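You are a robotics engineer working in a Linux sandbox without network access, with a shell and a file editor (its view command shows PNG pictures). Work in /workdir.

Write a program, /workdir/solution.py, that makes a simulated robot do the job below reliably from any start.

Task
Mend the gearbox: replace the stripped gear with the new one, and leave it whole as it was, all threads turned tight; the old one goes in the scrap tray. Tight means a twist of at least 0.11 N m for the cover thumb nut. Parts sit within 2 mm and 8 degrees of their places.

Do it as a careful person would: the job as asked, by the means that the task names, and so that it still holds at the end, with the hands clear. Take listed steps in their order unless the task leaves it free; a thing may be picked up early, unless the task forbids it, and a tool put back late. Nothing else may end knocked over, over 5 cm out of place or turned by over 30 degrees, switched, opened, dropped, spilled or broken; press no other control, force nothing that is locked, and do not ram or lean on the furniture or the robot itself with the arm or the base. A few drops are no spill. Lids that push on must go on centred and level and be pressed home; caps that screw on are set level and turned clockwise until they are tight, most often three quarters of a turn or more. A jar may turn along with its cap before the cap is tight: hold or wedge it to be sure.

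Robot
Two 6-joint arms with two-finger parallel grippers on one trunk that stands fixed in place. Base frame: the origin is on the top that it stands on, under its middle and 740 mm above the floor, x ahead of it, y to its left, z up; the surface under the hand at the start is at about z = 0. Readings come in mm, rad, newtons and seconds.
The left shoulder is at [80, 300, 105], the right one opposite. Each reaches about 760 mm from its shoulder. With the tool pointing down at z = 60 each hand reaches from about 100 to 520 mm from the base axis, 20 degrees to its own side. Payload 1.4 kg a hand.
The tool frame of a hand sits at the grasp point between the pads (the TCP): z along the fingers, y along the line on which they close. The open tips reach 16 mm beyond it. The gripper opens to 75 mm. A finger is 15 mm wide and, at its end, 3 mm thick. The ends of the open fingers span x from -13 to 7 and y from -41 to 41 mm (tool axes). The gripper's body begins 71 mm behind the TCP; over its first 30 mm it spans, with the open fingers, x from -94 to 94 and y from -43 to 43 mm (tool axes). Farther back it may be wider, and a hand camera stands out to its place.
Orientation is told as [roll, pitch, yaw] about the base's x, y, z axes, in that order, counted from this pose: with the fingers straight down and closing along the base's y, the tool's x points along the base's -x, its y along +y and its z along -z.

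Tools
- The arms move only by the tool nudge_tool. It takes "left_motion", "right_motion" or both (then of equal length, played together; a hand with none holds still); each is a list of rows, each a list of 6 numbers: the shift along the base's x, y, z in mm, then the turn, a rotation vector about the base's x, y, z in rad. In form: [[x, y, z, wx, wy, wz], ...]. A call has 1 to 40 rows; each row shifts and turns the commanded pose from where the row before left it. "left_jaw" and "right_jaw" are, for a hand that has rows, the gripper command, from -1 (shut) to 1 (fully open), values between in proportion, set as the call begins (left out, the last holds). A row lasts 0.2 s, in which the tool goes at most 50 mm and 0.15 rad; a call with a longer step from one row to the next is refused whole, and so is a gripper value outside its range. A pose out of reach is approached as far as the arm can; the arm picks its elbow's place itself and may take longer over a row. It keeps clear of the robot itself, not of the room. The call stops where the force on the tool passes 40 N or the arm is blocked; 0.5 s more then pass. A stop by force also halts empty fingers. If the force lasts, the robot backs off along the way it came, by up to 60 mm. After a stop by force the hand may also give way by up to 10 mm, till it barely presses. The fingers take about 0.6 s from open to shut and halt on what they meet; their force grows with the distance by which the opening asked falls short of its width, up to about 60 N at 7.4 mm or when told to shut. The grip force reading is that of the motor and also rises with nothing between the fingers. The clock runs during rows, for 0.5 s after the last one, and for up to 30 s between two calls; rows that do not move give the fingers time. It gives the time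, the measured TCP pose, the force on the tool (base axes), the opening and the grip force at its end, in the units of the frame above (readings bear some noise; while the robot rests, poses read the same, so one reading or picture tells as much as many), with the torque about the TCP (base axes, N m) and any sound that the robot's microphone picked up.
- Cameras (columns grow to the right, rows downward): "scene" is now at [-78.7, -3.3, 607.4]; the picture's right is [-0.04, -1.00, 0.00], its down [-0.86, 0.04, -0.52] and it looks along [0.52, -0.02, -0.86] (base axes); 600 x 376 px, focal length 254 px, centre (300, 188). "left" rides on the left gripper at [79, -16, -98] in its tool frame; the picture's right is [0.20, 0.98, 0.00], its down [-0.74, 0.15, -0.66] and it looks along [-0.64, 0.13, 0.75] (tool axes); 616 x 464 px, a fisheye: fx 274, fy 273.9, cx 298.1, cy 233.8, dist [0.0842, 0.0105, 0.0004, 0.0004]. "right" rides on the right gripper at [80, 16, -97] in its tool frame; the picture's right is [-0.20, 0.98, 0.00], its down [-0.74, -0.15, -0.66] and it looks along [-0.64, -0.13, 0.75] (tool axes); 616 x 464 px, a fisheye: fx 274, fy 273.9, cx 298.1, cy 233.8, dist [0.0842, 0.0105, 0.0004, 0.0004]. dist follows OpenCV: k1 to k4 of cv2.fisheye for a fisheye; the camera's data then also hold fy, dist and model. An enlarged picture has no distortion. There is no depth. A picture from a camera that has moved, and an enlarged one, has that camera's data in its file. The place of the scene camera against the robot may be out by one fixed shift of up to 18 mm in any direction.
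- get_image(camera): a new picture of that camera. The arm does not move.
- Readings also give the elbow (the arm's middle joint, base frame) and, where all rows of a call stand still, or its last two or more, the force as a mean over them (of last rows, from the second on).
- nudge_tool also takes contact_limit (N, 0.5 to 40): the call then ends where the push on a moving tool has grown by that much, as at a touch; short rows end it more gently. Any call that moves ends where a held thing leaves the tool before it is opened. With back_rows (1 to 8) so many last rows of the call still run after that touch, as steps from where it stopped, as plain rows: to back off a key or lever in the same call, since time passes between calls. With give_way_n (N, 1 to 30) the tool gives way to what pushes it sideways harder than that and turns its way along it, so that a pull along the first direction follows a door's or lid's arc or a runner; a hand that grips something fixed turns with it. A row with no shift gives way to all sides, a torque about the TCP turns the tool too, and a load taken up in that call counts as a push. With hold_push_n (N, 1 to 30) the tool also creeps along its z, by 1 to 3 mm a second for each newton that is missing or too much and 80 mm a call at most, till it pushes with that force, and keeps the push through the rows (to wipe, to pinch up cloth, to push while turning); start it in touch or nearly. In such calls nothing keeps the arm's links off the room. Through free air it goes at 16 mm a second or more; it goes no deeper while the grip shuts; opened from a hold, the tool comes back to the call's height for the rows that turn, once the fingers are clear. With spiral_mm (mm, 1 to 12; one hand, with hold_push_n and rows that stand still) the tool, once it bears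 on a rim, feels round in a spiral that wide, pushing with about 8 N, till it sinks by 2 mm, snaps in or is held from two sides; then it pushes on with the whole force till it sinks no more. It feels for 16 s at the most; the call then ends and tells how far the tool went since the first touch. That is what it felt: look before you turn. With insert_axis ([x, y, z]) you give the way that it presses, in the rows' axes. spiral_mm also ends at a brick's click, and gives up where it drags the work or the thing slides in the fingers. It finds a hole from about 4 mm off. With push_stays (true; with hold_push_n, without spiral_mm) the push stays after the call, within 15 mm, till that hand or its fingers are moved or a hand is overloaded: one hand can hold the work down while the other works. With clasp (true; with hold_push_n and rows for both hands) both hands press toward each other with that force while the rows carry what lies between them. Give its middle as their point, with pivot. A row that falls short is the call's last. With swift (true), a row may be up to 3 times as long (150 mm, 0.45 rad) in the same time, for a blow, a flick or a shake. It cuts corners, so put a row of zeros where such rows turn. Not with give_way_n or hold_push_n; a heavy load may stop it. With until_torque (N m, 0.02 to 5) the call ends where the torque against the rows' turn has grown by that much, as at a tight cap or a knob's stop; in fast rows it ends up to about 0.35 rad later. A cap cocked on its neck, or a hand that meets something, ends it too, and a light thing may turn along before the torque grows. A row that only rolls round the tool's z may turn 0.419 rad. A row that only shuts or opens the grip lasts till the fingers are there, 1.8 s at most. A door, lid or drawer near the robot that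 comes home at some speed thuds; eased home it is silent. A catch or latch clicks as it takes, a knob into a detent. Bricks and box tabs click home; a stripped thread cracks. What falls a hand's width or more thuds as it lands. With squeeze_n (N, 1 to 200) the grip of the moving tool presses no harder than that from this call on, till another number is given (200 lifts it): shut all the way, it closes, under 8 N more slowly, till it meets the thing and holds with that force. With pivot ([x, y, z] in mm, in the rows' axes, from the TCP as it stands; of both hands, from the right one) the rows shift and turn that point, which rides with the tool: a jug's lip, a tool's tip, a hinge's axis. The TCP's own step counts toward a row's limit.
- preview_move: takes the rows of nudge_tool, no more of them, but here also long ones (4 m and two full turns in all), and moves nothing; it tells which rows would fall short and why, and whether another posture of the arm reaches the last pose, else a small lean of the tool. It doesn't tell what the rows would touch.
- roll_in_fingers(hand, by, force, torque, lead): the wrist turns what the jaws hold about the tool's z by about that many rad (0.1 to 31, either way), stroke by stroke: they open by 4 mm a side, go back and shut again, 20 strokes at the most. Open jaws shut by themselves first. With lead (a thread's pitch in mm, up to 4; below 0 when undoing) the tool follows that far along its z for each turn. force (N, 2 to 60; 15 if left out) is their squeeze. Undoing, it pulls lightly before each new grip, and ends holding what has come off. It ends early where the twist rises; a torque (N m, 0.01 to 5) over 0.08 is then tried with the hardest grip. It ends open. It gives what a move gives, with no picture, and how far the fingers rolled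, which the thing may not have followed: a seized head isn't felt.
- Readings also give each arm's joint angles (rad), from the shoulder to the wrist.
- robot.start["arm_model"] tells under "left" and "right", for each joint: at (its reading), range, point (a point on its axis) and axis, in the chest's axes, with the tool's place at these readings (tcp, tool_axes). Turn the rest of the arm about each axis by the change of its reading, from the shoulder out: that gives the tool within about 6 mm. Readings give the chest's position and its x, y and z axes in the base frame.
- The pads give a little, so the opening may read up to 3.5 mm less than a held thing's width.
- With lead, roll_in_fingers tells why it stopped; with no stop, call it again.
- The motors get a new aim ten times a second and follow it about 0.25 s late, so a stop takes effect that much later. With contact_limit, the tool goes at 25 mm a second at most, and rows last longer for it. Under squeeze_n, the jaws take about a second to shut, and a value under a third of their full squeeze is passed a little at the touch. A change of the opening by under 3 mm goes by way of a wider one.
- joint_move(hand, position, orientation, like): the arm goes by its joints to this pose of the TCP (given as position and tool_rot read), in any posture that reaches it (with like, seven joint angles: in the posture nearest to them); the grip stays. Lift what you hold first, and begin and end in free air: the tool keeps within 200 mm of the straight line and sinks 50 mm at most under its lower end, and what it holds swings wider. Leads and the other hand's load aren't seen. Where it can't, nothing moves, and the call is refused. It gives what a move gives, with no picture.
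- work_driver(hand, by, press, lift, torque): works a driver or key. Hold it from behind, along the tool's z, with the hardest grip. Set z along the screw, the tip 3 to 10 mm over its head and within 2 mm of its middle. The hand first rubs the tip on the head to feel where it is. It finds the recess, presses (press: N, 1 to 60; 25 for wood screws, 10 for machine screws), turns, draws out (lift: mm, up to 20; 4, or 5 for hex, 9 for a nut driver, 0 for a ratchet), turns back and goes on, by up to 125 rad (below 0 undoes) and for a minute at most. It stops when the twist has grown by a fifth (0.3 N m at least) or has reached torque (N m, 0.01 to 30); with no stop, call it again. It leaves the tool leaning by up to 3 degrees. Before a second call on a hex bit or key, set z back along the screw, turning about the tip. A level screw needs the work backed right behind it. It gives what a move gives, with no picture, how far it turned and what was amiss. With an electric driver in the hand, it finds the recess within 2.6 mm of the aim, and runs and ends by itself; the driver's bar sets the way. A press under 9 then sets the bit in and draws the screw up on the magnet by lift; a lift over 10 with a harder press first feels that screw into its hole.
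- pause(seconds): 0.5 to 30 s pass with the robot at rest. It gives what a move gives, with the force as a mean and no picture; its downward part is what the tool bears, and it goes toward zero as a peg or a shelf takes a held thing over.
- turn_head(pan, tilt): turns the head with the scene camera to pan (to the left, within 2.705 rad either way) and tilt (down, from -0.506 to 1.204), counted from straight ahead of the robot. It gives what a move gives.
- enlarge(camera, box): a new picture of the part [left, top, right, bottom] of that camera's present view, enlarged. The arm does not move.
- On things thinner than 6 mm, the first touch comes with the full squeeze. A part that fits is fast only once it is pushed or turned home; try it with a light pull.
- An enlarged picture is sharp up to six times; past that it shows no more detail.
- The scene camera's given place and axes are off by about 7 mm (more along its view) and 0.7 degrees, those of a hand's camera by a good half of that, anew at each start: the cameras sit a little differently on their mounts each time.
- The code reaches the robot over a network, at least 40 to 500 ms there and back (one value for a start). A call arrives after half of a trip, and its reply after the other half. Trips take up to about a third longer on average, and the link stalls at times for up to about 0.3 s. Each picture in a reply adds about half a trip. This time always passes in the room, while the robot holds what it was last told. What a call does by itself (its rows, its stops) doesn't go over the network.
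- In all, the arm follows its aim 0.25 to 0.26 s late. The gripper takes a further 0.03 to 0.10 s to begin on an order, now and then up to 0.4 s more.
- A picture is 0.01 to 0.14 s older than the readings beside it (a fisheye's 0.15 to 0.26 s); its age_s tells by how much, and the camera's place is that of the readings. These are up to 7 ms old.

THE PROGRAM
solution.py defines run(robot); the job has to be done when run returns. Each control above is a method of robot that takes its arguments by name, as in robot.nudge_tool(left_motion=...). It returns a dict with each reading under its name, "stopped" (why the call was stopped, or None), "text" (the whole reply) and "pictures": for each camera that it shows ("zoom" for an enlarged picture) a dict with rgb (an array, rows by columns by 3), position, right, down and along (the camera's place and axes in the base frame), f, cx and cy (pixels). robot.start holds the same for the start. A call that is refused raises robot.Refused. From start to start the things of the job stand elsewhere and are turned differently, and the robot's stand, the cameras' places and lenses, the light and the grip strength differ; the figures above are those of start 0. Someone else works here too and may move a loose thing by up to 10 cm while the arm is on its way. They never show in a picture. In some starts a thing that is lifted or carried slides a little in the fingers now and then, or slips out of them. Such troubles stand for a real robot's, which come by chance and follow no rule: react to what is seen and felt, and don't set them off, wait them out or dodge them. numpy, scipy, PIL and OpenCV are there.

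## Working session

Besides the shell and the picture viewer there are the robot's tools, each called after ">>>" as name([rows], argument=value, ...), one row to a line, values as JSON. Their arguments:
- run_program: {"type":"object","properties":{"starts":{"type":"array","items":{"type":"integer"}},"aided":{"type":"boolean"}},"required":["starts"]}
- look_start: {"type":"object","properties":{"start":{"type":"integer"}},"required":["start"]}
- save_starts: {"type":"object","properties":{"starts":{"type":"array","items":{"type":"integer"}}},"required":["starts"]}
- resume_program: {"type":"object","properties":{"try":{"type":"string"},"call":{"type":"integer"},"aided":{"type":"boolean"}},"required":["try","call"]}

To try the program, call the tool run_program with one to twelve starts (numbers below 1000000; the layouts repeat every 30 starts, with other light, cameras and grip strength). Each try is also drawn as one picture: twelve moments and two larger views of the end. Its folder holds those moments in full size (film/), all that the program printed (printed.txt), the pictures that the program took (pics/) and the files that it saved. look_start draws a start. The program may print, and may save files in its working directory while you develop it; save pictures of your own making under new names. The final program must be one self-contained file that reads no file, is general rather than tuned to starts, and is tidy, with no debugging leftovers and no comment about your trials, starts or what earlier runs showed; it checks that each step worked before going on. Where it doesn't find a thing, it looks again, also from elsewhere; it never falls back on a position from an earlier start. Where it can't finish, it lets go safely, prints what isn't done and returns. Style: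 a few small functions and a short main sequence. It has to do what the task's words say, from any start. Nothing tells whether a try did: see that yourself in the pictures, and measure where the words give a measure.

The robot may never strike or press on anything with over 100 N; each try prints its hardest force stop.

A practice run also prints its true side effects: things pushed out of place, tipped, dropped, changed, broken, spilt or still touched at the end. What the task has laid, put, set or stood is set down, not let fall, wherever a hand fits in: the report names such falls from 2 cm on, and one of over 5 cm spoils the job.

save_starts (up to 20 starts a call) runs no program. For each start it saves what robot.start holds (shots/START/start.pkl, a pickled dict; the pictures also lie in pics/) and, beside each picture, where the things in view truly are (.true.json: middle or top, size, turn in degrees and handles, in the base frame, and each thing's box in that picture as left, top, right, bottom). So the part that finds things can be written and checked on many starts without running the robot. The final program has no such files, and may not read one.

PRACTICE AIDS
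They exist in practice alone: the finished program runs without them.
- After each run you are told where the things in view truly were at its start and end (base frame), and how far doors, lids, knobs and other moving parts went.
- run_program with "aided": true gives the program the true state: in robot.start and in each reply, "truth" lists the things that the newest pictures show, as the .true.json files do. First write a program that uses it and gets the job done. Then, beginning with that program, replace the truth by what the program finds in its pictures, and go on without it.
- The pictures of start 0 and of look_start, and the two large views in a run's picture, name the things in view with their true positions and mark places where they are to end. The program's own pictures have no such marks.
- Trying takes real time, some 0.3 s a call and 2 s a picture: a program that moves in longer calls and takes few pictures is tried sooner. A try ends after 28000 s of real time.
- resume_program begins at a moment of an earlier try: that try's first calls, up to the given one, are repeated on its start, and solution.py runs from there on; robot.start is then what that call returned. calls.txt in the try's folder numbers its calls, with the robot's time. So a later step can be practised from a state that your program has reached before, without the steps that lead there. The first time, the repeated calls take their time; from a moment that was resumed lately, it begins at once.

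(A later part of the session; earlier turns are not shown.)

```bash
cd /workdir && cat src/60_bench.py
```

```text
# ---------------------------------------------------------------- the work on the bench

CRUISE = 112.0                                  # the height of the fingertips on the way
MOST_LEAN = np.radians(35)
STATIONS = [(0, 140), (0, -150), (-120, 20), (120, 0), (90, 220), (-110, 190), (-130, -170), (110, -190), (0, -270), (0, 290)]


class Bench:
    """The arm together with what it knows of the gearbox, the loose parts and the room around them."""

    def __init__(self, robot):
        self.arm, self.chart = Arm(robot, "right"), Chart()
        self.nuts, self.cover, self.output = [thumb_nut(stud) for stud in STUDS], gear_cover(), output_gear()
        self.old, self.new = middle_gear("stripped gear", "other", True), middle_gear("new gear", "brass", False)

    def loose_parts(self, but=None):
        parts = (*self.nuts, self.cover, self.output, self.old, self.new)
        return [part for part in parts if part.place is not None and part is not but]

    def heights(self, but=None):
        return self.chart.heights(self.cover.fitted, self.loose_parts(but))

    def clearance(self, heights, T, opening):
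        return self.chart.clearance(heights, carry(T, hand_points(opening)))

    def rise(self):
        """Go straight up to the height for travelling, slowly at first."""
        start = self.arm.tool
        height = max(CRUISE - carry(start, PAD)[2], 10)
        self.arm.move(*[shifted(start, h * Z) for h in (5, 12, 22, 36) if h < height], shifted(start, height * Z))

    def travel(self, target, **options):
        """Go up, across and down to the target. Tells whether the tool got there."""
        arm = self.arm
        ups = [shifted(T, max(CRUISE - carry(T, PAD)[2], 0) * Z) for T in (arm.tool, target)]
        if length(carry(arm.tool, PAD)[:2] - carry(target, PAD)[:2]) < 8 and length(step_between(*ups)[3:]) < 0.2:
            ups = []
        arm.move(*ups, shifted(target, 4 * Z), target, **options)
        arm.settle(target, 4, 2)
        return length(arm.tool[:3, 3] - target[:3, 3]) < 8

    def reach(self, target, **options):
        if not self.travel(target, **options):
            raise Trouble("the arm did not get where it was sent")

    def hidden(self, picture, by_gearbox=False):
        """The pixels that show the hand and what it holds, and the gearbox if that is asked for."""
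        arm = self.arm
        mask = finger_mask(picture, inverse(arm.camera), arm.gap)
        if arm.load:
            mask |= picture.covered_by(inverse(arm.camera) @ arm.load.held, arm.load.body, grown=picture.focal[0] / 50)
        if by_gearbox:
            blocks = [corners(x, y, 0, z) for x, y, z in gearbox_blocks(self.cover.fitted)]
            mask |= picture.covered_by(inverse(arm.eye), *blocks, grown=picture.focal[0] / 130)
        return mask

    # ------------------------------------------------------------ looking

    def find_gearbox(self):
        """Find the gearbox, and from then on work in its frame."""
        arm = self.arm
        arm.robot.nudge_tool(left_motion=[[-30, 15, 12, 0, 0, 0]] * 4)
        arm.move(shifted(arm.tool, 25 * Z), jaw=75)
        for station in [(290, -270), (290, -180), (210, -250), (350, -330), (220, -100), (250, -380)]:
            for attempt in range(3):
                arm.move(grasp((*station, 128)))
                picture = arm.picture(WIDE_VIEW)
                balance_white(picture)
                arm.calibrate(picture)
                T, share = find_gearbox(picture, arm.eye, self.hidden(picture))
                note('lock', station, round(share, 2), Picture.cast) #dbg
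                if share < 0.3:
                    break
                found = arm.eye @ T
                station = found[:2, 3] - (0, 90)
                if attempt and share > 0.5 and arm.camera_fit:
                    arm.first_bench = pose(found[:3, 3] * (1, 1, 0), turn(yaw_of(found) * Z))
                    arm.sighted(inverse(arm.camera @ T))
                    return self.look_round()
        raise Trouble("the gearbox was not found")

    def look_round(self):
        """Chart the bench around the gearbox."""
        self.survey()
        for yaw in (0.3, ALONG):
            self.travel(grasp(CRUISE * Z, yaw))
            self.look()
            self.survey()

    def look(self):
        """Correct the tool's pose by a picture of the gearbox under it."""
        arm = self.arm
        picture = arm.picture(WIDE_VIEW)
        hidden, best = self.hidden(picture), (None, 0.0)
        for reaches in [(10, 6, 4, 2.5, 2, 1.5), (24, 16, 10, 6, 4, 2.5, 2, 1.5)]:
            fit = fit_outline(picture, inverse(arm.eye), lambda eye: gearbox_outline(eye, self.cover.fitted),
                              np.repeat([0.3, 0.0015], 3) * reaches[0], reaches, hidden)
            best = max(best, fit, key=lambda f: f[1])
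            if best[1] > 0.6:
                break
        before = arm.tool #dbg
        if best[1] > 0.4:
            arm.sighted(inverse(arm.camera @ best[0]))
        note('look', round(best[1], 2), deg(step_between(before, arm.tool))) #dbg
        return best[1] > 0.4

    def survey(self, picture=None):
        """Enter the present view in the chart."""
        arm = self.arm
        picture = picture or arm.picture()
        known = picture.covered_by(inverse(arm.eye), *[carry(p.place, p.body) for p in self.loose_parts()], grown=4)
        self.chart.enter(picture, arm.eye, self.hidden(picture, True), known)
        return picture

    def viewpoints(self, point):
        """Poses of the tool from which the camera sees a point of the bench at about 45 degrees."""
        point, heights = np.r_[point[:2], 0], self.heights()
        for lean, yaw in product(np.radians([0, 20]), np.radians([90, 45, 0, 135, -45, 180, -90])):
            T = grasp(point + turn(yaw * Z) @ (-125, 0, CRUISE), yaw, lean)
            blocked = behind_box(point[None], (T @ self.arm.camera)[:3, 3], np.array([-32, -62, 30]), np.array([32, 62, 100]))
            if not blocked[0] and self.clearance(heights, T, 75) > 10 and self.arm.margin(T) > 0.03:
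                yield T

    def view_from(self, T):
        self.travel(T, jaw=None if self.arm.load else 75)
        return self.survey()

    def sweep(self, first):
        """Look at the bench around `first`, then all over it, and then once more from other sides."""
        points = ([] if first is None else [first]) + STATIONS
        for side in (0, 1):
            for point in points:
                for T in islice(self.viewpoints(point), side, side + 1):
                    yield self.view_from(T)

    def candidates(self, part, picture):
        """The points of the bench at which something of the part's colour and size shows."""
        eye, hidden, points = self.arm.eye, self.hidden(picture, True), []
        mask = colour_of(part, picture) & ~hidden
        for pixel, area in blobs(cv2.dilate(mask.astype(np.uint8), np.ones((3, 3))), 30):
            point = on_level(picture, eye, pixel, part.hull[:, 2].mean())
            size = np.sqrt(area / np.pi) * length(point - eye[:3, 3]) / picture.focal[0] / part.radius
            around = picture.pixel(carry(inverse(eye), circle(point, 1.5 * part.radius + 8, DARK)[:, :3]))
            on_mat = picture.sample(around, picture.coloured("mat") | hidden).mean() > 0.55
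            taken = any(length(other.place[:2, 3] - point[:2]) < other.radius + 4 and other.colour == part.colour
                        for other in self.loose_parts(part) if other.round)
            if 0.45 < size < 1.7 and on_mat and not taken and length(point - eye[:3, 3]) < 480:
                points.append(point)
        return points

    def identify(self, part, point):
        """Fit the part, in every way that it can lie, to a close-up of a point. Returns its pose and the misfit."""
        picture = self.arm.close_up(point, part.radius + 20)
        eye, hidden = self.arm.eye, self.hidden(picture, True)
        fits = [match(part, picture, eye, guess, (6, 6, 4, 0.05, 0.05, 0.3), hidden) for guess in stances(part, point)]
        place, misfit = min(fits, key=lambda fit: fit[1]) #dbg
        note('identify', part.name, place[:3, 3], np.degrees(tilt_of(place)).round(), round(misfit, 2), np.sort([f[1] for f in fits])[1:4], truth(self, part)) #dbg
        return min(fits, key=lambda fit: fit[1])

    def inspect(self, part, point):
        """See from the side whether the part lies near this point, and how."""
        for T in islice(self.viewpoints(point), 2):
            wide = self.view_from(T)
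            for found in [p for p in self.candidates(part, wide) if length(p - point) < 30]:
                place, misfit = self.identify(part, found)
                if misfit < 0.4:
                    part.place = place
                    self.survey(wide)
                    return True
        return False

    def find(self, part):
        """Search the bench for a part, first near where it was."""
        near = part.seen if part.place is None else part.place[:3, 3]
        part.place, part.seen, tried = None, near, []
        if near is not None and self.inspect(part, near):
            return
        for picture in self.sweep(near):
            points = [p for p in self.candidates(part, picture) if all(length(p - other) > 15 for other in tried)]
            for misfit, point in sorted([(self.identify(part, p)[1], p) for p in points], key=lambda fit: fit[0]):
                if misfit < 0.7:
                    tried.append(point)
                    if self.inspect(part, point):
                        return
        raise Trouble(f"the {part.name} was not found")

    def sits(self, part):
        """Look whether the part is in its place on the gearbox."""
        arm = self.arm
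        self.reach(grasp(part.seat * (1, 1, 0) + CRUISE * Z), jaw=75)
        self.look()
        picture = arm.close_up(part.seat + part.hull.mean(0), 25)
        note('SITS?', part.name, truth(self, part)) #dbg
        if part.colour == "brass":
            place, misfit = match(part, picture, arm.eye, pose(part.seat), (1, 1, 3, 0.02, 0.02, 0.1), self.hidden(picture))
            note('sits', place[:3, 3] - part.seat, misfit) #dbg
            return misfit < 0.7 and length((place[:3, 3] - part.seat) * (1, 1, 0.3)) < 3
        if not part.mark:
            return part.fitted
        shift, likeness = find_mark(picture, inverse(arm.eye) @ pose(part.seat), part.mark, 4)
        note('sits', shift, likeness) #dbg
        return likeness > 0.6 and length(shift) < 2

    def gauge(self):
        """Measure where the part sits between the fingers."""
        arm, part = self.arm, self.arm.load
        picture = arm.close_up(carry(arm.tool @ part.held, part.hull.mean(0)), 22) if part.round else arm.picture(WIDE_VIEW)
        seen, hidden = inverse(arm.camera) @ part.held, finger_mask(picture, inverse(arm.camera), arm.gap)
        before = part.held #dbg
        if not part.round:
            seen, share = fit_outline(picture, seen, cover_outline, (3, 1, 3, 0.05, 0.01, 0.01), (10, 7, 4, 2.5, 1.5, 1.5), hidden)
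            part.held = arm.camera @ seen if share > 0.6 else part.held
            likeness = share #dbg
        elif part.mark:
            shift, likeness = find_mark(picture, seen, part.mark, 6)
            part.held = part.held @ pose(shift * (likeness > 0.7))
        else:
            near = picture.covered_by(seen, part.hull, grown=picture.focal[0] / 30)
            mask = binary_opening(picture.coloured(part.colour) & near & ~hidden, np.ones((3, 3)))
            held, misfit = fit_hull(picture, arm.camera, mask, part.held, part.hull, (3, 1, 0.3, 0.005, 0.02, 0.001), hidden)
            part.held = held if misfit < 0.8 else part.held
            likeness = misfit #dbg
        note('gauge', part.held[:3, 3], 'by', deg(step_between(before, part.held)), round(likeness, 2), 'at', arm.carried, truth(self, part)) #dbg

    # ------------------------------------------------------------ picking up and setting down

    def grip_on(self, part, yaw, lean):
        """The tool's pose on a part that lies on the bench, the width there and the height of what is under the tips."""
        if tilt_of(part.place) < 0.4:
            return grasp(carry(part.place, (part.neck + 4) * Z), yaw, lean, PAD - 4 * Z), part.width, part.place[2, 3] + part.ledge
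        floor = carry(part.place, part.body)[:, 2].min()
        return grasp(carry(part.place, part.waist[0] * Z), yaw, lean, PAD - 4.5 * Z), part.waist[1], floor

    def choose_grip(self, part):
        """The yaw and lean of the best grip: clear, within reach, and such that the part can be set down upright."""
        axis, heights, choices = part.place[:3, 2], self.heights(part), []
        if not part.round:
            yaws = [yaw_of(part.place) + ALONG]
        elif length(axis[:2]) > 0.4:
            yaws = np.arctan2(axis[1], axis[0]) + np.array([0, np.pi])
        else:
            yaws = np.arange(24) * np.pi / 12
        for yaw, lean in product(yaws, MOST_LEAN * np.linspace(-1, 1, 7)):
            T, width, _ = self.grip_on(part, yaw, lean)
            askew = abs(righting_lean(inverse(T) @ part.place)) if tilt_of(part.place) > 0.4 else 0.2 * abs(lean)
            cramped = max(6 - self.clearance(heights, T, width + 11), 0)
            choices.append((20 * askew + cramped + (lean != 0) + 0.1 * abs(wrapped(yaw - ALONG)), yaw, lean, T))
        best, least = None, np.inf
        for cost, yaw, lean, T in sorted(choices, key=lambda choice: choice[0]):
            margin = self.arm.margin(T, shifted(T, 40 * Z)) if cost < least else 0
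            if margin > 0.05 and cost + 15 * max(0.3 - margin, 0) < least:
                best, least = (yaw, lean), cost + 15 * max(0.3 - margin, 0)
                info = margin, self.clearance(heights, T, width + 11) #dbg
        if best is None:
            raise Trouble(f"the {part.name} is out of reach")
        note('grip', round(least, 1), np.degrees(best), np.array(info)) #dbg
        return best

    def close_on(self, part, place, width):
        """Shut the fingers on a part at this place."""
        arm = self.arm
        arm.jaws(0, 20 if part.round else 30, rest=2)
        note('closed', arm.gap, width) #dbg
        if abs(arm.gap - width) > 2.5:
            arm.jaws(width + 11)
            raise Trouble(f"the fingers missed the {part.name}")
        held = inverse(arm.tool) @ place
        part.held, part.gap, part.place, arm.load = shifted(held, -held[1, 3] * Y), arm.gap, None, part

    def hover(self, part, yaw, lean):
        """Go over a part and correct its place by a close look. Tells whether it is there."""
        arm = self.arm
        T, width, _ = self.grip_on(part, yaw, lean)
        self.reach(shifted(T, (carry(part.place, part.body)[:, 2].max() + 24 - carry(T, PAD)[2]) * Z), jaw=max(width + 11, 45))
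        picture = arm.close_up(carry(part.place, part.hull.mean(0)), part.radius + 15)
        place, misfit = match(part, picture, arm.eye, part.place, (5, 5, 1, 0.02, 0.02, 0.1), self.hidden(picture, True))
        note('hover', part.name, place[:3, 3], 'by', deg(step_between(part.place, place)), round(misfit, 2), truth(self, part)) #dbg
        if misfit < 0.7:
            part.place = place if tilt_of(place) > 0.4 else pose(place[:3, 3], turn(yaw_of(place) * Z))
        return misfit < 0.7

    def pick(self, part):
        """Take a part from the bench, however it lies. The fingertips feel for its height."""
        arm = self.arm
        if part.place is None:
            self.find(part)
        for again in (True, True, False):
            yaw, lean = self.choose_grip(part)
            if self.hover(part, yaw, lean):
                break
            if not again:
                raise Trouble(f"the {part.name} was not where it had been seen")
            self.find(part)
        yaw = yaw if part.round else yaw_of(part.place) + ALONG
        eye, (T, width, floor) = arm.eye[:3, 3], self.grip_on(part, yaw, lean)
        touch = shifted(T, (floor - carry(T, hand_points(0))[:, 2].min()) * Z)
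        arm.move(shifted(touch, (part.body[:, 2].max() + 8) * Z), jaw=width + 11)
        arm.settle(shifted(touch, (part.body[:, 2].max() + 5) * Z), 1.0, 2)
        arm.move(shifted(touch, 3 * Z), pace=8)
        felt = arm.sink(shifted(touch, -14 * Z))
        higher = arm.tool[2, 3] - touch[2, 3]
        note('touch', felt, round(higher, 2), arm.force) #dbg
        if not felt or higher > 7:
            raise Trouble(f"the fingertips did not find the bench beside the {part.name}")
        sight = part.place[:3, 3] - eye
        part.place = shifted(part.place, sight * higher / sight[2])
        T = self.grip_on(part, yaw, lean)[0]
        arm.move(shifted(T, max(arm.tool[2, 3] + 1 - T[2, 3], 0) * Z))
        self.close_on(part, part.place, width)
        arm.move(shifted(arm.tool, 25 * Z), pace=8)

    def fetch(self, part):
        """Take a part so that it stands upright in the upright hand, setting it down in between if need be."""
        for _ in range(5):
            if self.arm.load is part and abs(righting_lean(part.held)) < 0.15:
                return
            if self.arm.load is part:
                self.park(part)
            self.pick(part)
        raise Trouble(f"the {part.name} could not be stood upright")

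    def release_at(self, part, point, yaw):
        """The tool's pose that sets the held part down over a point, as upright as the hand can."""
        T = grasp(point, yaw, np.clip(righting_lean(part.held), -MOST_LEAN, MOST_LEAN), part.held[:3, 3])
        lowest = min(carry(T @ part.held, part.body)[:, 2].min(), carry(T, hand_points(0))[:, 2].min())
        return shifted(T, (point[2] - lowest) * Z)

    def park(self, part):
        """Set the held part down on a free spot near the gearbox."""
        arm, heights = self.arm, self.heights()
        room = self.chart.CELL * distance_transform_edt(heights == 0)
        spots = self.chart.cells[::2, ::2][room[::2, ::2] > part.radius + (26 if part.round else 16)]
        for yaw in np.radians([90, 45, 0, -45, 135]):
            for spot in sorted(spots, key=lambda s: length(s * (1, 0.8, 0) + (15, 10, 0)))[:400]:
                T = self.release_at(part, spot, yaw)
                if self.clearance(heights, T, 45) > 8 and arm.margin(T, shifted(T, 60 * Z), grasp(spot + 40 * Z)) > 0.17:
                    return self.set_down(part, T)
        raise Trouble(f"there is no room for the {part.name}")

    def set_down(self, part, T):
        """Lower the held part until it stands, and let go."""
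        arm = self.arm
        self.reach(shifted(T, 7 * Z))
        felt = arm.sink(shifted(T, -16 * Z), 2.5)
        note('set down', part.name, felt, (arm.tool @ part.held)[:3, 3], arm.force) #dbg
        place, stands = arm.tool @ part.held, tilt_of(arm.tool @ part.held) < 0.4
        self.let_go()
        part.place = pose(place[:3, 3], turn(yaw_of(place) * Z))
        if not stands:
            self.find(part)

    def let_go(self):
        """Open the fingers a little and draw them straight up."""
        arm = self.arm
        arm.load = None
        arm.move(arm.tool, jaw=arm.gap + 11, rest=3, free=False)
        self.rise()


def righting_lean(held):
    """The lean of the tool at which a part, held like this, stands upright."""
    return -np.arctan2(held[0, 2], -held[2, 2])
```

```bash
cd /workdir && cat src/70_steps.py src/80_main.py tools/devrun.py build.sh tools/exp_main.py
```

```text
# ---------------------------------------------------------------- the steps of the job

STROKE = np.radians(200)
NUT_GRIP, NUT_OPENING = 7 * Z, 27.0
TIGHT = 0.21                                    # N m; the job asks for 0.11, and the readings are coarse


def over(part, height, yaw=ALONG):
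    """The tool's pose that holds the part upright over its seat, with its underside at this height."""
    return grasp(part.seat * (1, 1, 0) + height * Z, yaw, righting_lean(part.held), part.held[:3, 3])


def grip_fitted(bench, part):
    """Take hold of a part that sits in the gearbox."""
    arm, T = bench.arm, grasp(part.seat + (part.neck + 0.7) * Z)
    bench.reach(shifted(T, (100 - carry(T, PAD)[2]) * Z), jaw=part.width + 13)
    bench.look()
    arm.move(shifted(T, 10 * Z), pace=10)
    if not bench.look():
        raise Trouble("the gearbox was lost from sight")
    arm.move(shifted(T, 2 * Z), T, pace=4)
    arm.settle(T, 0.8)
    bench.close_on(part, pose(part.seat), part.width)


def lift_off(bench, part):
    """Draw a gear or the cover straight up off its pin or studs."""
    grip_fitted(bench, part)
    arm, start = bench.arm, bench.arm.tool
    arm.move(*[shifted(start, h * Z) for h in np.linspace(0, STUD_TOP + 5 - part.seat[2], 6)[1:]], pace=4, free=False)
    if arm.carried[2] < STUD_TOP:
        raise Trouble(f"the {part.name} does not come off")
    part.fitted = False


def stroke_ends(arm, nut):
    """The yaws between which the wrist turns a nut, counterclockwise."""
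    way = nut.seat - carry(inverse(arm.bench), arm.points[0])
    return np.arctan2(way[1], way[0]) + np.array([-0.5, 0.5]) * STROKE


def arc(point, start, end, along=PAD):
    """Poses of the tool that turn it about the vertical through a point."""
    return [grasp(point, yaw, along=along) for yaw in np.linspace(start, end, 7)[1:]]


def strokes(bench, nut, sense):
    """Set the open fingers round a nut for stroke after stroke, counterclockwise if `sense` is 1. Yields its yaws."""
    arm, point = bench.arm, nut.seat + NUT_GRIP
    start, end = stroke_ends(arm, nut)[::sense]
    middle = (start + end) / 2
    bench.reach(grasp(point + 16 * Z, end), jaw=NUT_OPENING)
    for yaws in [(end, middle), (middle, start)]:
        bench.look()
        arm.move(*arc(point + 16 * Z, *yaws)[1::2], swift=True)
    bench.look()
    arm.move(grasp(point, start))
    for stroke in range(1, 25):
        arm.settle(grasp(point, start), 1.0, 2)
        yield start, end
        yaw = middle + wrapped(yaw_of(arm.tool) - middle)
        arm.move(grasp(point, yaw), *arc(point, yaw, start), jaw=NUT_OPENING, first=2, swift=True)
        if stroke % 3 == 0:
            bench.look()


def wind(arm, nut, start, end, squeeze, **options):
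    """Grip a nut on its stud and turn it."""
    arm.move(*arc(nut.seat + NUT_GRIP, start, end), jaw=0, squeeze=squeeze, first=5, swift=True, free=False, **options)
    state(arm, 'turned') #dbg
    if abs(arm.gap - nut.width) > 2.5:
        raise Trouble("the fingers missed the thumb nut")


def comes_up(arm):
    """Pull lightly, and tell whether the tool rises."""
    before = arm.tool[2, 3]
    arm.dip(-7)
    note('pull', round(arm.tool[2, 3] - before, 2)) #dbg
    return arm.tool[2, 3] - before > 3.2


def unscrew(bench, nut):
    """Undo a nut until a light pull lifts it."""
    arm = bench.arm
    for start, end in strokes(bench, nut, 1):
        wind(arm, nut, start, end, 40)
        held = inverse(arm.tool) @ pose(nut.seat + 4.3 * Z)
        if comes_up(arm):
            nut.held, nut.gap, nut.fitted, arm.load = pose(PAD * X + held[2, 3] * Z, DOWN), arm.gap, False, nut
            return
    raise Trouble("the thumb nut does not come off")


def tighten(arm, nut, start, idle):
    """Turn a nut on in small steps. Tells whether it came tight; `idle` is the twist that the wrist reads anyway."""
    arm.jaws(0, 200, rest=2)
    twists = [0.0]
    for angle in np.radians(np.arange(5, 100, 5)):
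        arm.move(grasp(nut.seat + NUT_GRIP, start - angle), free=False)
        twists.append(arm.torque[2] - idle)
        note('twist', np.degrees(angle).round(), round(twists[-1], 2), np.degrees(arm.lead[5]).round(2), arm.gap) #dbg
        if min(twists[-2:]) > TIGHT or twists[-1] > 1.6 * TIGHT:
            return abs(arm.gap - nut.width) < 2.5
    return False


def screw_down(bench, nut):
    """Run a started nut down its stud until it is snug, and tighten it."""
    arm, idle, snug = bench.arm, [0.08], False
    for start, end in strokes(bench, nut, -1):
        if snug and tighten(arm, nut, start, np.median(idle)):
            return bench.let_go()
        if snug:
            snug = False
            continue
        wind(arm, nut, start, end, 30, until_torque=0.1)
        idle += [] if arm.reply["stopped"] else [arm.torque[2]]
        snug = bool(arm.reply["stopped"]) or len(idle) > 13
    raise Trouble("the thumb nut does not come tight")


def scrap(bench, gear):
    """Set the held gear down in the middle of the tray."""
    views = bench.sweep(None)
    for _ in range(30):
        middle = bench.chart.tray()
        if middle is None:
            next(views, None)
            continue
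        heights = bench.heights()
        choices = [bench.release_at(gear, middle + 4 * Z, yaw) for yaw in np.radians([90, 45, 0, 135, -45])]
        choices = [T for T in choices if bench.arm.margin(T, shifted(T, 50 * Z)) > 0.05]
        if not choices:
            break
        bench.reach(shifted(choices[0], 50 * Z))
        bench.survey()
        note('tray', middle, bench.chart.tray(), truth(bench, 'scrap tray')) #dbg
        if bench.chart.tray() is not None and length(bench.chart.tray() - middle) < 10:
            return bench.set_down(gear, shifted(choices[0], bench.chart.tray() - middle))
    raise Trouble("the scrap tray was not found within reach")


def centre(bench, part, aim):
    """Bring the held part to a point by what the camera sees, the cover also in line with the gearbox."""
    arm = bench.arm
    for attempt in range(4):
        miss, askew = aim - arm.carried, 0 if part.round else -yaw_of(arm.tool @ part.held)
        if attempt == 3 or attempt and length([*miss * (1, 1, 0.3), 40 * askew]) < 0.6:
            return
        arm.creep(part.held[:3, 3], miss, askew)
        bench.look()


def thread_takes(arm, nut):
    """Turn the nut, pressed onto its stud, by one stroke. Tells whether it then holds against a light pull."""
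    first, last = stroke_ends(arm, nut)
    point = nut.seat * (1, 1, 0) + (arm.carried[2] - 4) * Z
    arm.move(*arc(point, last, first, nut.held[:3, 3]), free=False)
    if not comes_up(arm):
        return True
    arm.move(*arc(point + 10 * Z, first, last, nut.held[:3, 3]), swift=True)
    return False


def dab(bench, part, spread):
    """Dab the held part onto its pin or stud, each time where the hole most likely is. Tells whether it went on."""
    arm, top = bench.arm, part.seat * (1, 1, 0) + part.entry * Z
    spots = 0.2 * np.dstack(np.meshgrid(*[np.arange(-15, 16)] * 2, [0]))
    odds, heights = np.exp(-0.5 * length(spots / (0.7 * spread, spread, 1)) ** 2), []
    for _ in range(int(6 * spread)):
        centre(bench, part, top + spots.reshape(-1, 3)[gaussian_filter(odds, 2).argmax()] + 2 * Z)
        note('aim', spots.reshape(-1, 3)[gaussian_filter(odds, 2).argmax()], 'at', arm.carried - top, np.degrees(yaw_of(arm.tool @ part.held)).round(2)) #dbg
        arm.dip(arm.carried[2] - part.entry + 7)
        note('dip', arm.carried - top, arm.force) #dbg
        if arm.carried[2] < part.entry - 2.5 and part not in bench.nuts:
            return True
        bench.look()
        note('landed', arm.carried - top, np.degrees(yaw_of(arm.tool @ part.held)).round(2), truth(bench, part)) #dbg
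        odds *= 1 - 0.7 * np.exp(-2 * length(spots - (arm.carried - top) * (1, 1, 0)) ** 2)
        heights.append(arm.carried[2])
        if part not in bench.nuts:
            arm.dip(-2.5)
        elif thread_takes(arm, part):
            return True
    part.held = shifted(part.held, np.clip(np.median(heights) - part.entry, -3, 3) * Z)
    return False


def find_hole(bench, part, yaw=ALONG):
    """Get the held part started on its pin or stud."""
    bench.reach(over(part, STUD_TOP + 7, yaw))
    bench.look()
    bench.gauge()
    for spread in (0.6, 0.8, 1.2, 1.6):
        bench.arm.move(over(part, part.entry + 7, yaw), pace=6)
        bench.look()
        bench.gauge()
        bench.arm.move(over(part, part.entry + 3, yaw))
        bench.look()
        if dab(bench, part, spread):
            return
    raise Trouble(f"the {part.name} does not find its place")


def seat(bench, part):
    """Put a gear or the cover onto its seat; where it catches, twist it a little."""
    arm = bench.arm
    find_hole(bench, part)
    for twist_by in (0, 0.15, -0.15, 0.3, -0.3, 0):
        arm.move(over(part, part.seat[2] - 4, ALONG + twist_by * part.round), pace=3, free=False, rest=2)
        bench.look()
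        note('seat', part.name, arm.carried - part.seat, arm.force, truth(bench, part)) #dbg
        if arm.carried[2] < part.seat[2] + 2.5:
            part.fitted = True
            return bench.let_go()
    raise Trouble(f"the {part.name} does not go down")


def remove(bench, part):
    """Take a part off the gearbox and lay it on the bench."""
    if part.fitted:
        (unscrew if part in bench.nuts else lift_off)(bench, part)
    if bench.arm.load:
        bench.park(part)
    if part.place is None:
        bench.find(part)


def discard(bench, gear):
    """Take the stripped gear off and put it in the scrap tray."""
    if gear.fitted:
        lift_off(bench, gear)
    if not bench.arm.load:
        bench.fetch(gear)
    scrap(bench, gear)


def fit(bench, part):
    """Fetch a gear or the cover and put it in its place."""
    if not part.fitted:
        bench.fetch(part)
        seat(bench, part)


def fasten(bench, nut):
    """Fetch a nut, start it on its stud and screw it tight."""
    if not nut.fitted:
        bench.fetch(nut)
        find_hole(bench, nut, stroke_ends(bench.arm, nut)[1])
        nut.fitted = True
        bench.let_go()
    screw_down(bench, nut)


def recover(bench, part):
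    """After a trouble: get the hand clear and empty, and see whether the part is in its place."""
    arm = bench.arm
    if arm.load and not arm.holds:
        part.seen, part.place, arm.load = arm.carried, None, None
    if arm.load:
        bench.rise()
        bench.survey()
        part.fitted = False
        return bench.park(part)
    bench.let_go()
    if part.place is None:
        part.fitted = bench.sits(part)


def persist(bench, step, part):
    """Do a step, and take it up again after each trouble."""
    trouble = None
    for _ in range(6):
        try:
            if trouble:
                recover(bench, part)
            return step(bench, part)
        except (Trouble, bench.arm.robot.Refused) as error:
            trouble = error
            note('TROUBLE', step.__name__, error, truth(bench, part)) #dbg
    raise Trouble(trouble)


def withdraw(bench):
    """Let go, if need be after laying down what is held, and take the hand clear."""
    arm = bench.arm
    try:
        if arm.load:
            recover(bench, arm.load)
    except (Trouble, arm.robot.Refused) as trouble:
        print(f"Could not lay the part down: {trouble}")
    arm.load = None
    bench.travel(shifted(inverse(arm.bench) @ arm.home, 30 * Z))


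def run(robot):
    bench = Bench(robot)
    steps = [(remove, part) for part in (*bench.nuts, bench.cover, bench.output)] + [(discard, bench.old)]
    steps += [(fit, part) for part in (bench.new, bench.output, bench.cover)] + [(fasten, nut) for nut in bench.nuts]
    try:
        bench.find_gearbox()
        while steps:
            persist(bench, *steps[0])
            checkpoint(bench, f'{steps[0][0].__name__} {steps[0][1].name}') #dbg
            steps.pop(0)
        print("The gearbox is mended.")
    except (Trouble, robot.Refused) as trouble:
        print(f"Stopped: {trouble}. Not done:", ", ".join(f"{step.__name__} the {part.name}" for step, part in steps))
        note('FAILED', trouble) #dbg
    withdraw(bench)
# development wrapper: records replies, pictures and checkpoints
import pickle as _pickle, time as _time, traceback as _tb
np.set_printoptions(precision=2,suppress=True,linewidth=200)
_NOTES=open('notes.txt','w')
_CALLS=[0]
_SPY=[None]
def note(*a):
    print(f'[{_CALLS[0]}]',*a,file=_NOTES,flush=True)
class Spy:
    def __init__(s,robot): s._r=robot;s.start=robot.start;s.Refused=robot.Refused;s.truth=robot.start.get('truth');s.G=None;s.last=robot.start;s.seen();_SPY[0]=s
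    def seen(s):
        for t in s.truth or []:
            if t['name']=='gear cover' and s.G is None: s.G=np.array(t['centre'])*[1,1,0]
    def __getattr__(s,name):
        def call(**kw):
            r=getattr(s._r,name)(**kw);_CALLS[0]+=1
            if r.get('truth') is not None: s.truth=r['truth'];s.seen()
            std=('stopped','text','time_s','truth','pictures','chest position','chest axes','head pan, tilt','arm_model')
            ex={k:v for k,v in r.items() if k not in std and not k.startswith(('left_','right_')) and 'joints allow' not in k}
            if name=='nudge_tool' and (ex or r['stopped']): note('   !!',r['stopped'],ex)
            s.last=r
            return r
        return call
_NAMES={'thumb nut':'cover thumb nut','cover':'gear cover','output gear':'steel output gear'}
def truth(b,part):
    s=_SPY[0];n=part if isinstance(part,str) else _NAMES.get(part.name,part.name)
    if s.G is None: return ''
    return 'TRUE '+' '.join(f"{(np.array(t['centre'])-s.G).astype(int)}t{t['tilt']}" for t in s.truth or [] if t['name']==n and 'centre' in t and 'tilt' in t)
def deg(e): return np.r_[e[:3],np.degrees(e[3:])]
def state(a,tag=''):
    T=a.tool;note(tag,'t',a.reply['time_s'],'p',T[:3,3],'rpy',np.degrees(Rotation.from_matrix(T[:3,:3]@DOWN).as_euler('xyz')).round(1),'F',a.force,'T',a.torque,'gap',a.gap)
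_SHOTS=open('shots.pkl','wb')
_picture=Arm.picture
def _logged_picture(a,*args,**kw):
    p=_picture(a,*args,**kw);d=dict(list(_SPY[0].last['pictures'].values())[-1]);d['rgb']=cv2.imencode('.png',np.asarray(d['rgb'],np.uint8))[1]
    _pickle.dump(dict(call=_CALLS[0],data=d,hand=a.hand,tool=a.tool,camera=a.camera,gap=a.gap,q=a.q,bench=a.bench,truth=_SPY[0].truth,G=_SPY[0].G,cast=Picture.cast,load=a.load and (a.load.name,a.load.held)),_SHOTS);_SHOTS.flush()
    return p
Arm.picture=_logged_picture
def _parts(b): return [*b.nuts,b.cover,b.output,b.old,b.new]
def checkpoint(b,tag=''):
    import zlib
    a=b.arm;d={k:v for k,v in a.__dict__.items() if k not in('robot','lens','load','reply')}
    P=[{k:getattr(p,k) for k in('fitted','place','held','gap','seen')} for p in _parts(b)]
    load=_parts(b).index(a.load) if a.load else None
    open(f'cp{_CALLS[0]}.pkl','wb').write(zlib.compress(_pickle.dumps((_CALLS[0],d,P,load,b.chart.__dict__,Picture.cast,_SPY[0].G))));note('CHECKPOINT',tag,'t',a.reply['time_s'],'real',_time.strftime('%H:%M:%S'))
def blank(robot):
    b=Bench.__new__(Bench);init=Arm.__init__;Arm.__init__=lambda s,r,h:None;b.__init__(robot);Arm.__init__=init
    a=b.arm;a.robot=robot;a.hand='right';a.load=None;return b
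def _lens(robot):
    return Picture(dict(rgb=np.zeros((464,616,3)),right=X,down=Y,along=Z,position=0*X,f=274.,fy=273.9,cx=298.1,cy=233.8,dist=np.array([0.0842,0.0105,0.0004,0.0004]),model='fisheye'))
def restore(robot,blob):
    import base64,zlib
    n,d,P,load,chart,Picture.cast,_SPY[0].G=_pickle.loads(zlib.decompress(base64.b64decode(blob)));_CALLS[0]=n
    b=blank(robot);a=b.arm;a.__dict__.update(d);b.chart.__dict__.update(chart);a.lens=_lens(robot)
    for p,v in zip(_parts(b),P): p.__dict__.update(v)
    a.load=None if load is None else _parts(b)[load];a.take(robot.start)
    return b
_TAKES=open('takes.pkl','wb')
_command=Arm.command
def _logged_command(a,*args,**kw):
    try: return _command(a,*args,**kw)
    finally: _pickle.dump(dict(call=_CALLS[0],t=a.reply['time_s'],q=a.q,lead=a.lead,F=a.force,T=a.torque,J=a.chain(a.q)[1],tool=a.tool,gap=a.gap,stopped=a.reply['stopped'],goal=args[0][-1],wanted=args[1][-1],stick=a.stick,free=kw.get('free',True)),_TAKES);_TAKES.flush()
Arm.command=_logged_command
def guarded(f):
    def run(robot):
        try: f(Spy(robot))
        except Exception: note(_tb.format_exc()[-900:])
        note('END t',_SPY[0].last.get('time_s'),'real',_time.strftime('%H:%M:%S'))
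    return run
#!/bin/bash
# usage: build.sh [checkpoint.pkl]
cat src/[1-8]*.py tools/devrun.py > solution.py
if [ -n "$1" ]; then echo "BLOB='$(base64 -w0 $1)'" >> solution.py; else echo "BLOB=None" >> solution.py; fi
cat exp.py >> solution.py
python3 -c "import ast;ast.parse(open('solution.py').read())"
python3 -m pyflakes solution.py 2>/dev/null | head
run=guarded(run)
```

```bash
cd /workdir && ls runs | tail -12; for s in 0 5 6 8 10; do echo "=== $s"; grep -E "pull|TROUBLE|!!|CHECKPOINT" runs/030_start$s/notes.txt | head -40 | cut -c1-200; done
```

```text
028_start21
029_start21
030_start0
030_start10
030_start11
030_start12
030_start2
030_start3
030_start5
030_start6
030_start8
030_start9
=== 0
[24] pull 0.38
[27] pull 0.3
[30] pull -0.1
[36] pull 0.0
[39] pull -0.01
[43] pull -0.01
[48] pull 0.09
[52] pull -0.21
[57] pull 0.3
[61] pull 0.0
[64] pull 1.5
[68] pull 1.59
[74] pull 2.79
[78] pull 5.27
[87] CHECKPOINT remove thumb nut t 243.2 real 19:30:07
[96] pull 0.1
[100] pull 0.11
[103] pull 0.3
[109] pull 0.2
[112] pull 0.1
[115] pull 0.11
[121] pull -0.1
[126] pull 0.21
[130] pull -0.1
[135] pull 0.3
[138] pull 1.8
[143] pull 0.1
[147] pull 0.1
[152] pull 0.39
[155] pull 1.1
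[159] pull 2.9
[164] pull 0.1
[169] pull 0.19
[175] pull 0.19
[178] pull -0.02
[181] TROUBLE remove the fingers missed the thumb nut TRUE [-1 15 88]t90 [-74 -19   7]t0
[195]    !! stopped in row 26 (right hand): the force on the tool passed its limit at 40 N (the readings are from after the stop); the commanded pose is now the measured one {'stops so far': '1, the h
[196]    !! stopped in row 2 (right hand): the force on the tool passed its limit at 48 N (the readings are from after the stop); the commanded pose is now the measured one {'stops so far': '2, the ha
[197]    !! stopped in row 3 (right hand): the force on the tool passed its limit at 46 N (the readings are from after the stop); the commanded pose is now the measured one {'stops so far': '3, the ha
[199]    !! None {'stops so far': '3, the hardest at 48 N'}
=== 5
[26] pull 0.05
[31] pull 0.19
[36] pull 0.03
[41] pull 0.07
[44] pull -0.15
[48] pull 0.03
[53] pull 0.03
[57] pull 0.01
[60] pull 0.01
[65] pull 0.02
[69] pull 2.12
[72] pull 0.87
[77] pull 1.68
[80] pull 1.92
[81]    !! None {'heard': 'thud'}
[84] TROUBLE remove the fingers missed the thumb nut TRUE [ 0 42 87]t0 [  22 -235    7]t90
[93]    !! stopped in row 18 (right hand): the force on the tool passed its limit at 41 N (the readings are from after the stop); the commanded pose is now the measured one {'stops so far': '1, the ha
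[94]    !! stopped in row 2 (right hand): the force on the tool passed its limit at 46 N (the readings are from after the stop); the commanded pose is now the measured one {'stops so far': '2, the har
[95]    !! stopped in row 3 (right hand): the force on the tool passed its limit at 46 N (the readings are from after the stop); the commanded pose is now the measured one {'stops so far': '3, the har
[99]    !! stopped in row 5 (right hand): the force on the tool passed its limit at 50 N (the readings are from after the stop); the commanded pose is now the measured one {'stops so far': '4, the har
[100]    !! stopped in row 4 (right hand): the force on the tool passed its limit at 52 N (the readings are from after the stop); the commanded pose is now the measured one {'stops so far': '5, the ha
[101]    !! None {'right hand out of reach, approached as far as the arm can': 'row 1 (row 1: joint 4 at its end (1 is at the shoulder); short by 25.0 mm and 0.035 rad)', 'stops so far': '5, the harde
[104]    !! stopped in row 7 (right hand): the force on the tool passed its limit at 47 N (the readings are from after the stop); the commanded pose is now the measured one {'stops so far': '6, the ha
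[105]    !! stopped in row 4 (right hand): the force on the tool passed its limit at 46 N (the readings are from after the stop); the commanded pose is now the measured one {'stops so far': '7, the ha
[106]    !! stopped in row 5 (right hand): the force on the tool passed its limit at 43 N (the readings are from after the stop); the commanded pose is now the measured one {'stops so far': '8, the ha
[109]    !! None {'stops so far': '8, the hardest at 52 N'}
[110]    !! None {'stops so far': '8, the hardest at 52 N'}
[112]    !! None {'stops so far': '8, the hardest at 52 N'}
[115]    !! None {'stops so far': '8, the hardest at 52 N'}
[116]    !! None {'stops so far': '8, the hardest at 52 N'}
[120]    !! None {'stops so far': '8, the hardest at 52 N'}
[122]    !! stopped in row 14 (right hand): the force on the tool passed its limit at 45 N (the readings are from after the stop); the commanded pose is now the measured one {'stops so far': '9, the h
[123]    !! stopped in row 2 (right hand): the force on the tool passed its limit at 44 N (the readings are from after the stop); the commanded pose is now the measured one {'stops so far': '10, the h
[124]    !! stopped in row 2 (right hand): the force on the tool passed its limit at 44 N (the readings are from after the stop); the commanded pose is now the measured one {'stops so far': '11, the h
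[127]    !! None {'stops so far': '11, the hardest at 52 N'}
[128]    !! None {'stops so far': '11, the hardest at 52 N'}
[129]    !! None {'stops so far': '11, the hardest at 52 N'}
[132]    !! stopped in row 5 (right hand): the force on the tool passed its limit at 42 N (the readings are from after the stop); the commanded pose is now the measured one {'stops so far': '12, the h
[133]    !! stopped in row 4 (right hand): the force on the tool passed its limit at 43 N (the readings are from after the stop); the commanded pose is now the measured one {'stops so far': '13, the h
[134]    !! stopped in row 4 (right hand): the force on the tool passed its limit at 44 N (the readings are from after the stop); the commanded pose is now the measured one {'stops so far': '14, the h
=== 6
[24] pull 0.07
[27] pull 0.07
[30] pull -0.0
[34] pull 0.08
[37] pull 0.1
[40] pull 0.16
[44] pull 0.07
[47] pull 0.17
[51] pull 0.09
[56] pull 0.17
[59] pull 1.07
[62] pull 1.19
[66] pull 0.68
[68] TROUBLE remove the fingers missed the thumb nut TRUE [ 0 42 87]t0 [-251  141    7]t90
[79]    !! stopped in row 17 (right hand): the force on the tool passed its limit at 40 N (the readings are from after the stop); the commanded pose is now the measured one {'stops so far': '1, the ha
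[80]    !! stopped in row 2 (right hand): the force on the tool passed its limit at 43 N (the readings are from after the stop); the commanded pose is now the measured one {'stops so far': '2, the har
[81]    !! stopped in row 2 (right hand): the force on the tool passed its limit at 43 N (the readings are from after the stop); the commanded pose is now the measured one {'stops so far': '3, the har
[83]    !! None {'stops so far': '3, the hardest at 43 N'}
[84]    !! None {'stops so far': '3, the hardest at 43 N'}
[86]    !! None {'stops so far': '3, the hardest at 43 N'}
[89]    !! None {'stops so far': '3, the hardest at 43 N'}
[93]    !! None {'stops so far': '3, the hardest at 43 N'}
[97]    !! None {'stops so far': '3, the hardest at 43 N'}
[98]    !! None {'stops so far': '3, the hardest at 43 N'}
[101]    !! None {'stops so far': '3, the hardest at 43 N'}
[104]    !! None {'stops so far': '3, the hardest at 43 N'}
[106] CHECKPOINT remove thumb nut t 285.7 real 19:32:23
[107]    !! None {'stops so far': '3, the hardest at 43 N'}
[109]    !! None {'stops so far': '3, the hardest at 43 N'}
[111]    !! None {'stops so far': '3, the hardest at 43 N'}
[113]    !! None {'stops so far': '3, the hardest at 43 N'}
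[114]    !! None {'stops so far': '3, the hardest at 43 N'}
[115]    !! None {'stops so far': '3, the hardest at 43 N'}
[116]    !! None {'stops so far': '3, the hardest at 43 N'}
[116] pull 0.2
[117]    !! None {'stops so far': '3, the hardest at 43 N'}
[118]    !! None {'stops so far': '3, the hardest at 43 N'}
[119]    !! None {'stops so far': '3, the hardest at 43 N'}
[120]    !! None {'stops so far': '3, the hardest at 43 N'}
[121]    !! None {'stops so far': '3, the hardest at 43 N'}
=== 8
[24] pull 0.15
[27] pull 0.01
[31] pull 0.01
[37] pull -0.13
[41] pull -0.02
[45] pull -0.12
[50] pull 0.04
[54] pull 0.13
[57] pull 0.04
[62] pull 0.16
[65] pull 0.23
[68] pull 3.07
[74] pull 0.16
[77] pull 0.34
[79]    !! stopped in row 9 (right hand): the held thing left the tool; the commanded pose is now the measured one {'stopped in row 9 (right hand)': 'the held thing left the tool; the commanded pose i
[79] TROUBLE remove the fingers missed the thumb nut TRUE [ 0 42 87]t0 [  54 -199    7]t90
[92]    !! stopped in row 2 (right hand): the force on the tool passed its limit at 49 N (the readings are from after the stop); the commanded pose is now the measured one {'stops so far': '1, the har
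[93]    !! stopped in row 3 (right hand): the force on the tool passed its limit at 44 N (the readings are from after the stop); the commanded pose is now the measured one {'stops so far': '2, the har
[97]    !! stopped in row 6 (right hand): the force on the tool passed its limit at 47 N (the readings are from after the stop); the commanded pose is now the measured one {'stops so far': '3, the har
[98]    !! None {'right hand out of reach, approached as far as the arm can': 'row 1 (row 1: joint 4 at its end (1 is at the shoulder); short by 27.0 mm and 0.052 rad)', 'stops so far': '3, the hardes
[99]    !! None {'right hand out of reach, approached as far as the arm can': 'row 1 (row 1: joint 4 at its end (1 is at the shoulder); short by 27.0 mm and 0.052 rad)', 'stops so far': '3, the hardes
[101] CHECKPOINT remove thumb nut t 258.4 real 19:31:49
[102]    !! None {'stops so far': '3, the hardest at 49 N'}
[103]    !! None {'stops so far': '3, the hardest at 49 N'}
[104]    !! None {'stops so far': '3, the hardest at 49 N'}
[106]    !! None {'stops so far': '3, the hardest at 49 N'}
[108]    !! None {'stops so far': '3, the hardest at 49 N'}
[110]    !! None {'stops so far': '3, the hardest at 49 N'}
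[111]    !! None {'stops so far': '3, the hardest at 49 N'}
[112]    !! None {'stops so far': '3, the hardest at 49 N'}
[112] pull 0.03
[113]    !! None {'stops so far': '3, the hardest at 49 N'}
[114]    !! None {'stops so far': '3, the hardest at 49 N'}
[115]    !! None {'stops so far': '3, the hardest at 49 N'}
[115] pull -0.01
[116]    !! None {'stops so far': '3, the hardest at 49 N'}
[117]    !! None {'stops so far': '3, the hardest at 49 N'}
[118]    !! None {'stops so far': '3, the hardest at 49 N'}
[119]    !! None {'stops so far': '3, the hardest at 49 N'}
[120]    !! None {'stops so far': '3, the hardest at 49 N'}
=== 10
[26] pull 0.2
[31] pull 0.2
[34] pull 0.18
[38] pull 0.28
[41] pull 0.29
[44] pull 0.29
[50] pull 0.49
[54] pull 0.39
[57] pull 0.29
[62] pull 0.3
[67] pull 5.29
[74] CHECKPOINT remove thumb nut t 204.0 real 19:29:24
[84] pull 0.2
[87] pull 0.31
[90] pull 0.41
[94] pull 0.11
[97] pull 0.1
[100] pull 0.2
[106] pull 0.2
[111] pull -0.1
[114] pull 0.2
[118] pull 0.3
[121] pull 1.81
[126] pull 0.01
[132] pull -0.0
[134]    !! stopped in row 9 (right hand): the held thing left the tool; the commanded pose is now the measured one {'stopped in row 9 (right hand)': 'the held thing left the tool; the commanded pose 
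[134] TROUBLE remove the fingers missed the thumb nut TRUE [ 7 15 88]t90 [-74 -17   7]t0
[144]    !! stopped in row 17 (right hand): the force on the tool passed its limit at 40 N (the readings are from after the stop); the commanded pose is now the measured one {'stops so far': '1, the h
[145]    !! stopped in row 2 (right hand): the force on the tool passed its limit at 47 N (the readings are from after the stop); the commanded pose is now the measured one {'stops so far': '2, the ha
[146]    !! stopped in row 3 (right hand): the force on the tool passed its limit at 48 N (the readings are from after the stop); the commanded pose is now the measured one {'stops so far': '3, the ha
[148]    !! None {'stops so far': '3, the hardest at 48 N'}
[149]    !! None {'stops so far': '3, the hardest at 48 N'}
[151]    !! None {'stops so far': '3, the hardest at 48 N'}
[153]    !! None {'stops so far': '3, the hardest at 48 N'}
[155]    !! None {'stops so far': '3, the hardest at 48 N'}
[158]    !! None {'stops so far': '3, the hardest at 48 N'}
[160]    !! None {'stops so far': '3, the hardest at 48 N'}
[162]    !! stopped in row 12 (right hand): the force on the tool passed its limit at 51 N (the readings are from after the stop); the commanded pose is now the measured one {'stops so far': '4, the h
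[163]    !! stopped in row 3 (right hand): the force on the tool passed its limit at 59 N (the readings are from after the stop); the commanded pose is now the measured one {'stops so far': '5, the ha
[164]    !! stopped in row 3 (right hand): the force on the tool passed its limit at 51 N (the readings are from after the stop); the commanded pose is now the measured one {'stops so far': '6, the ha
```

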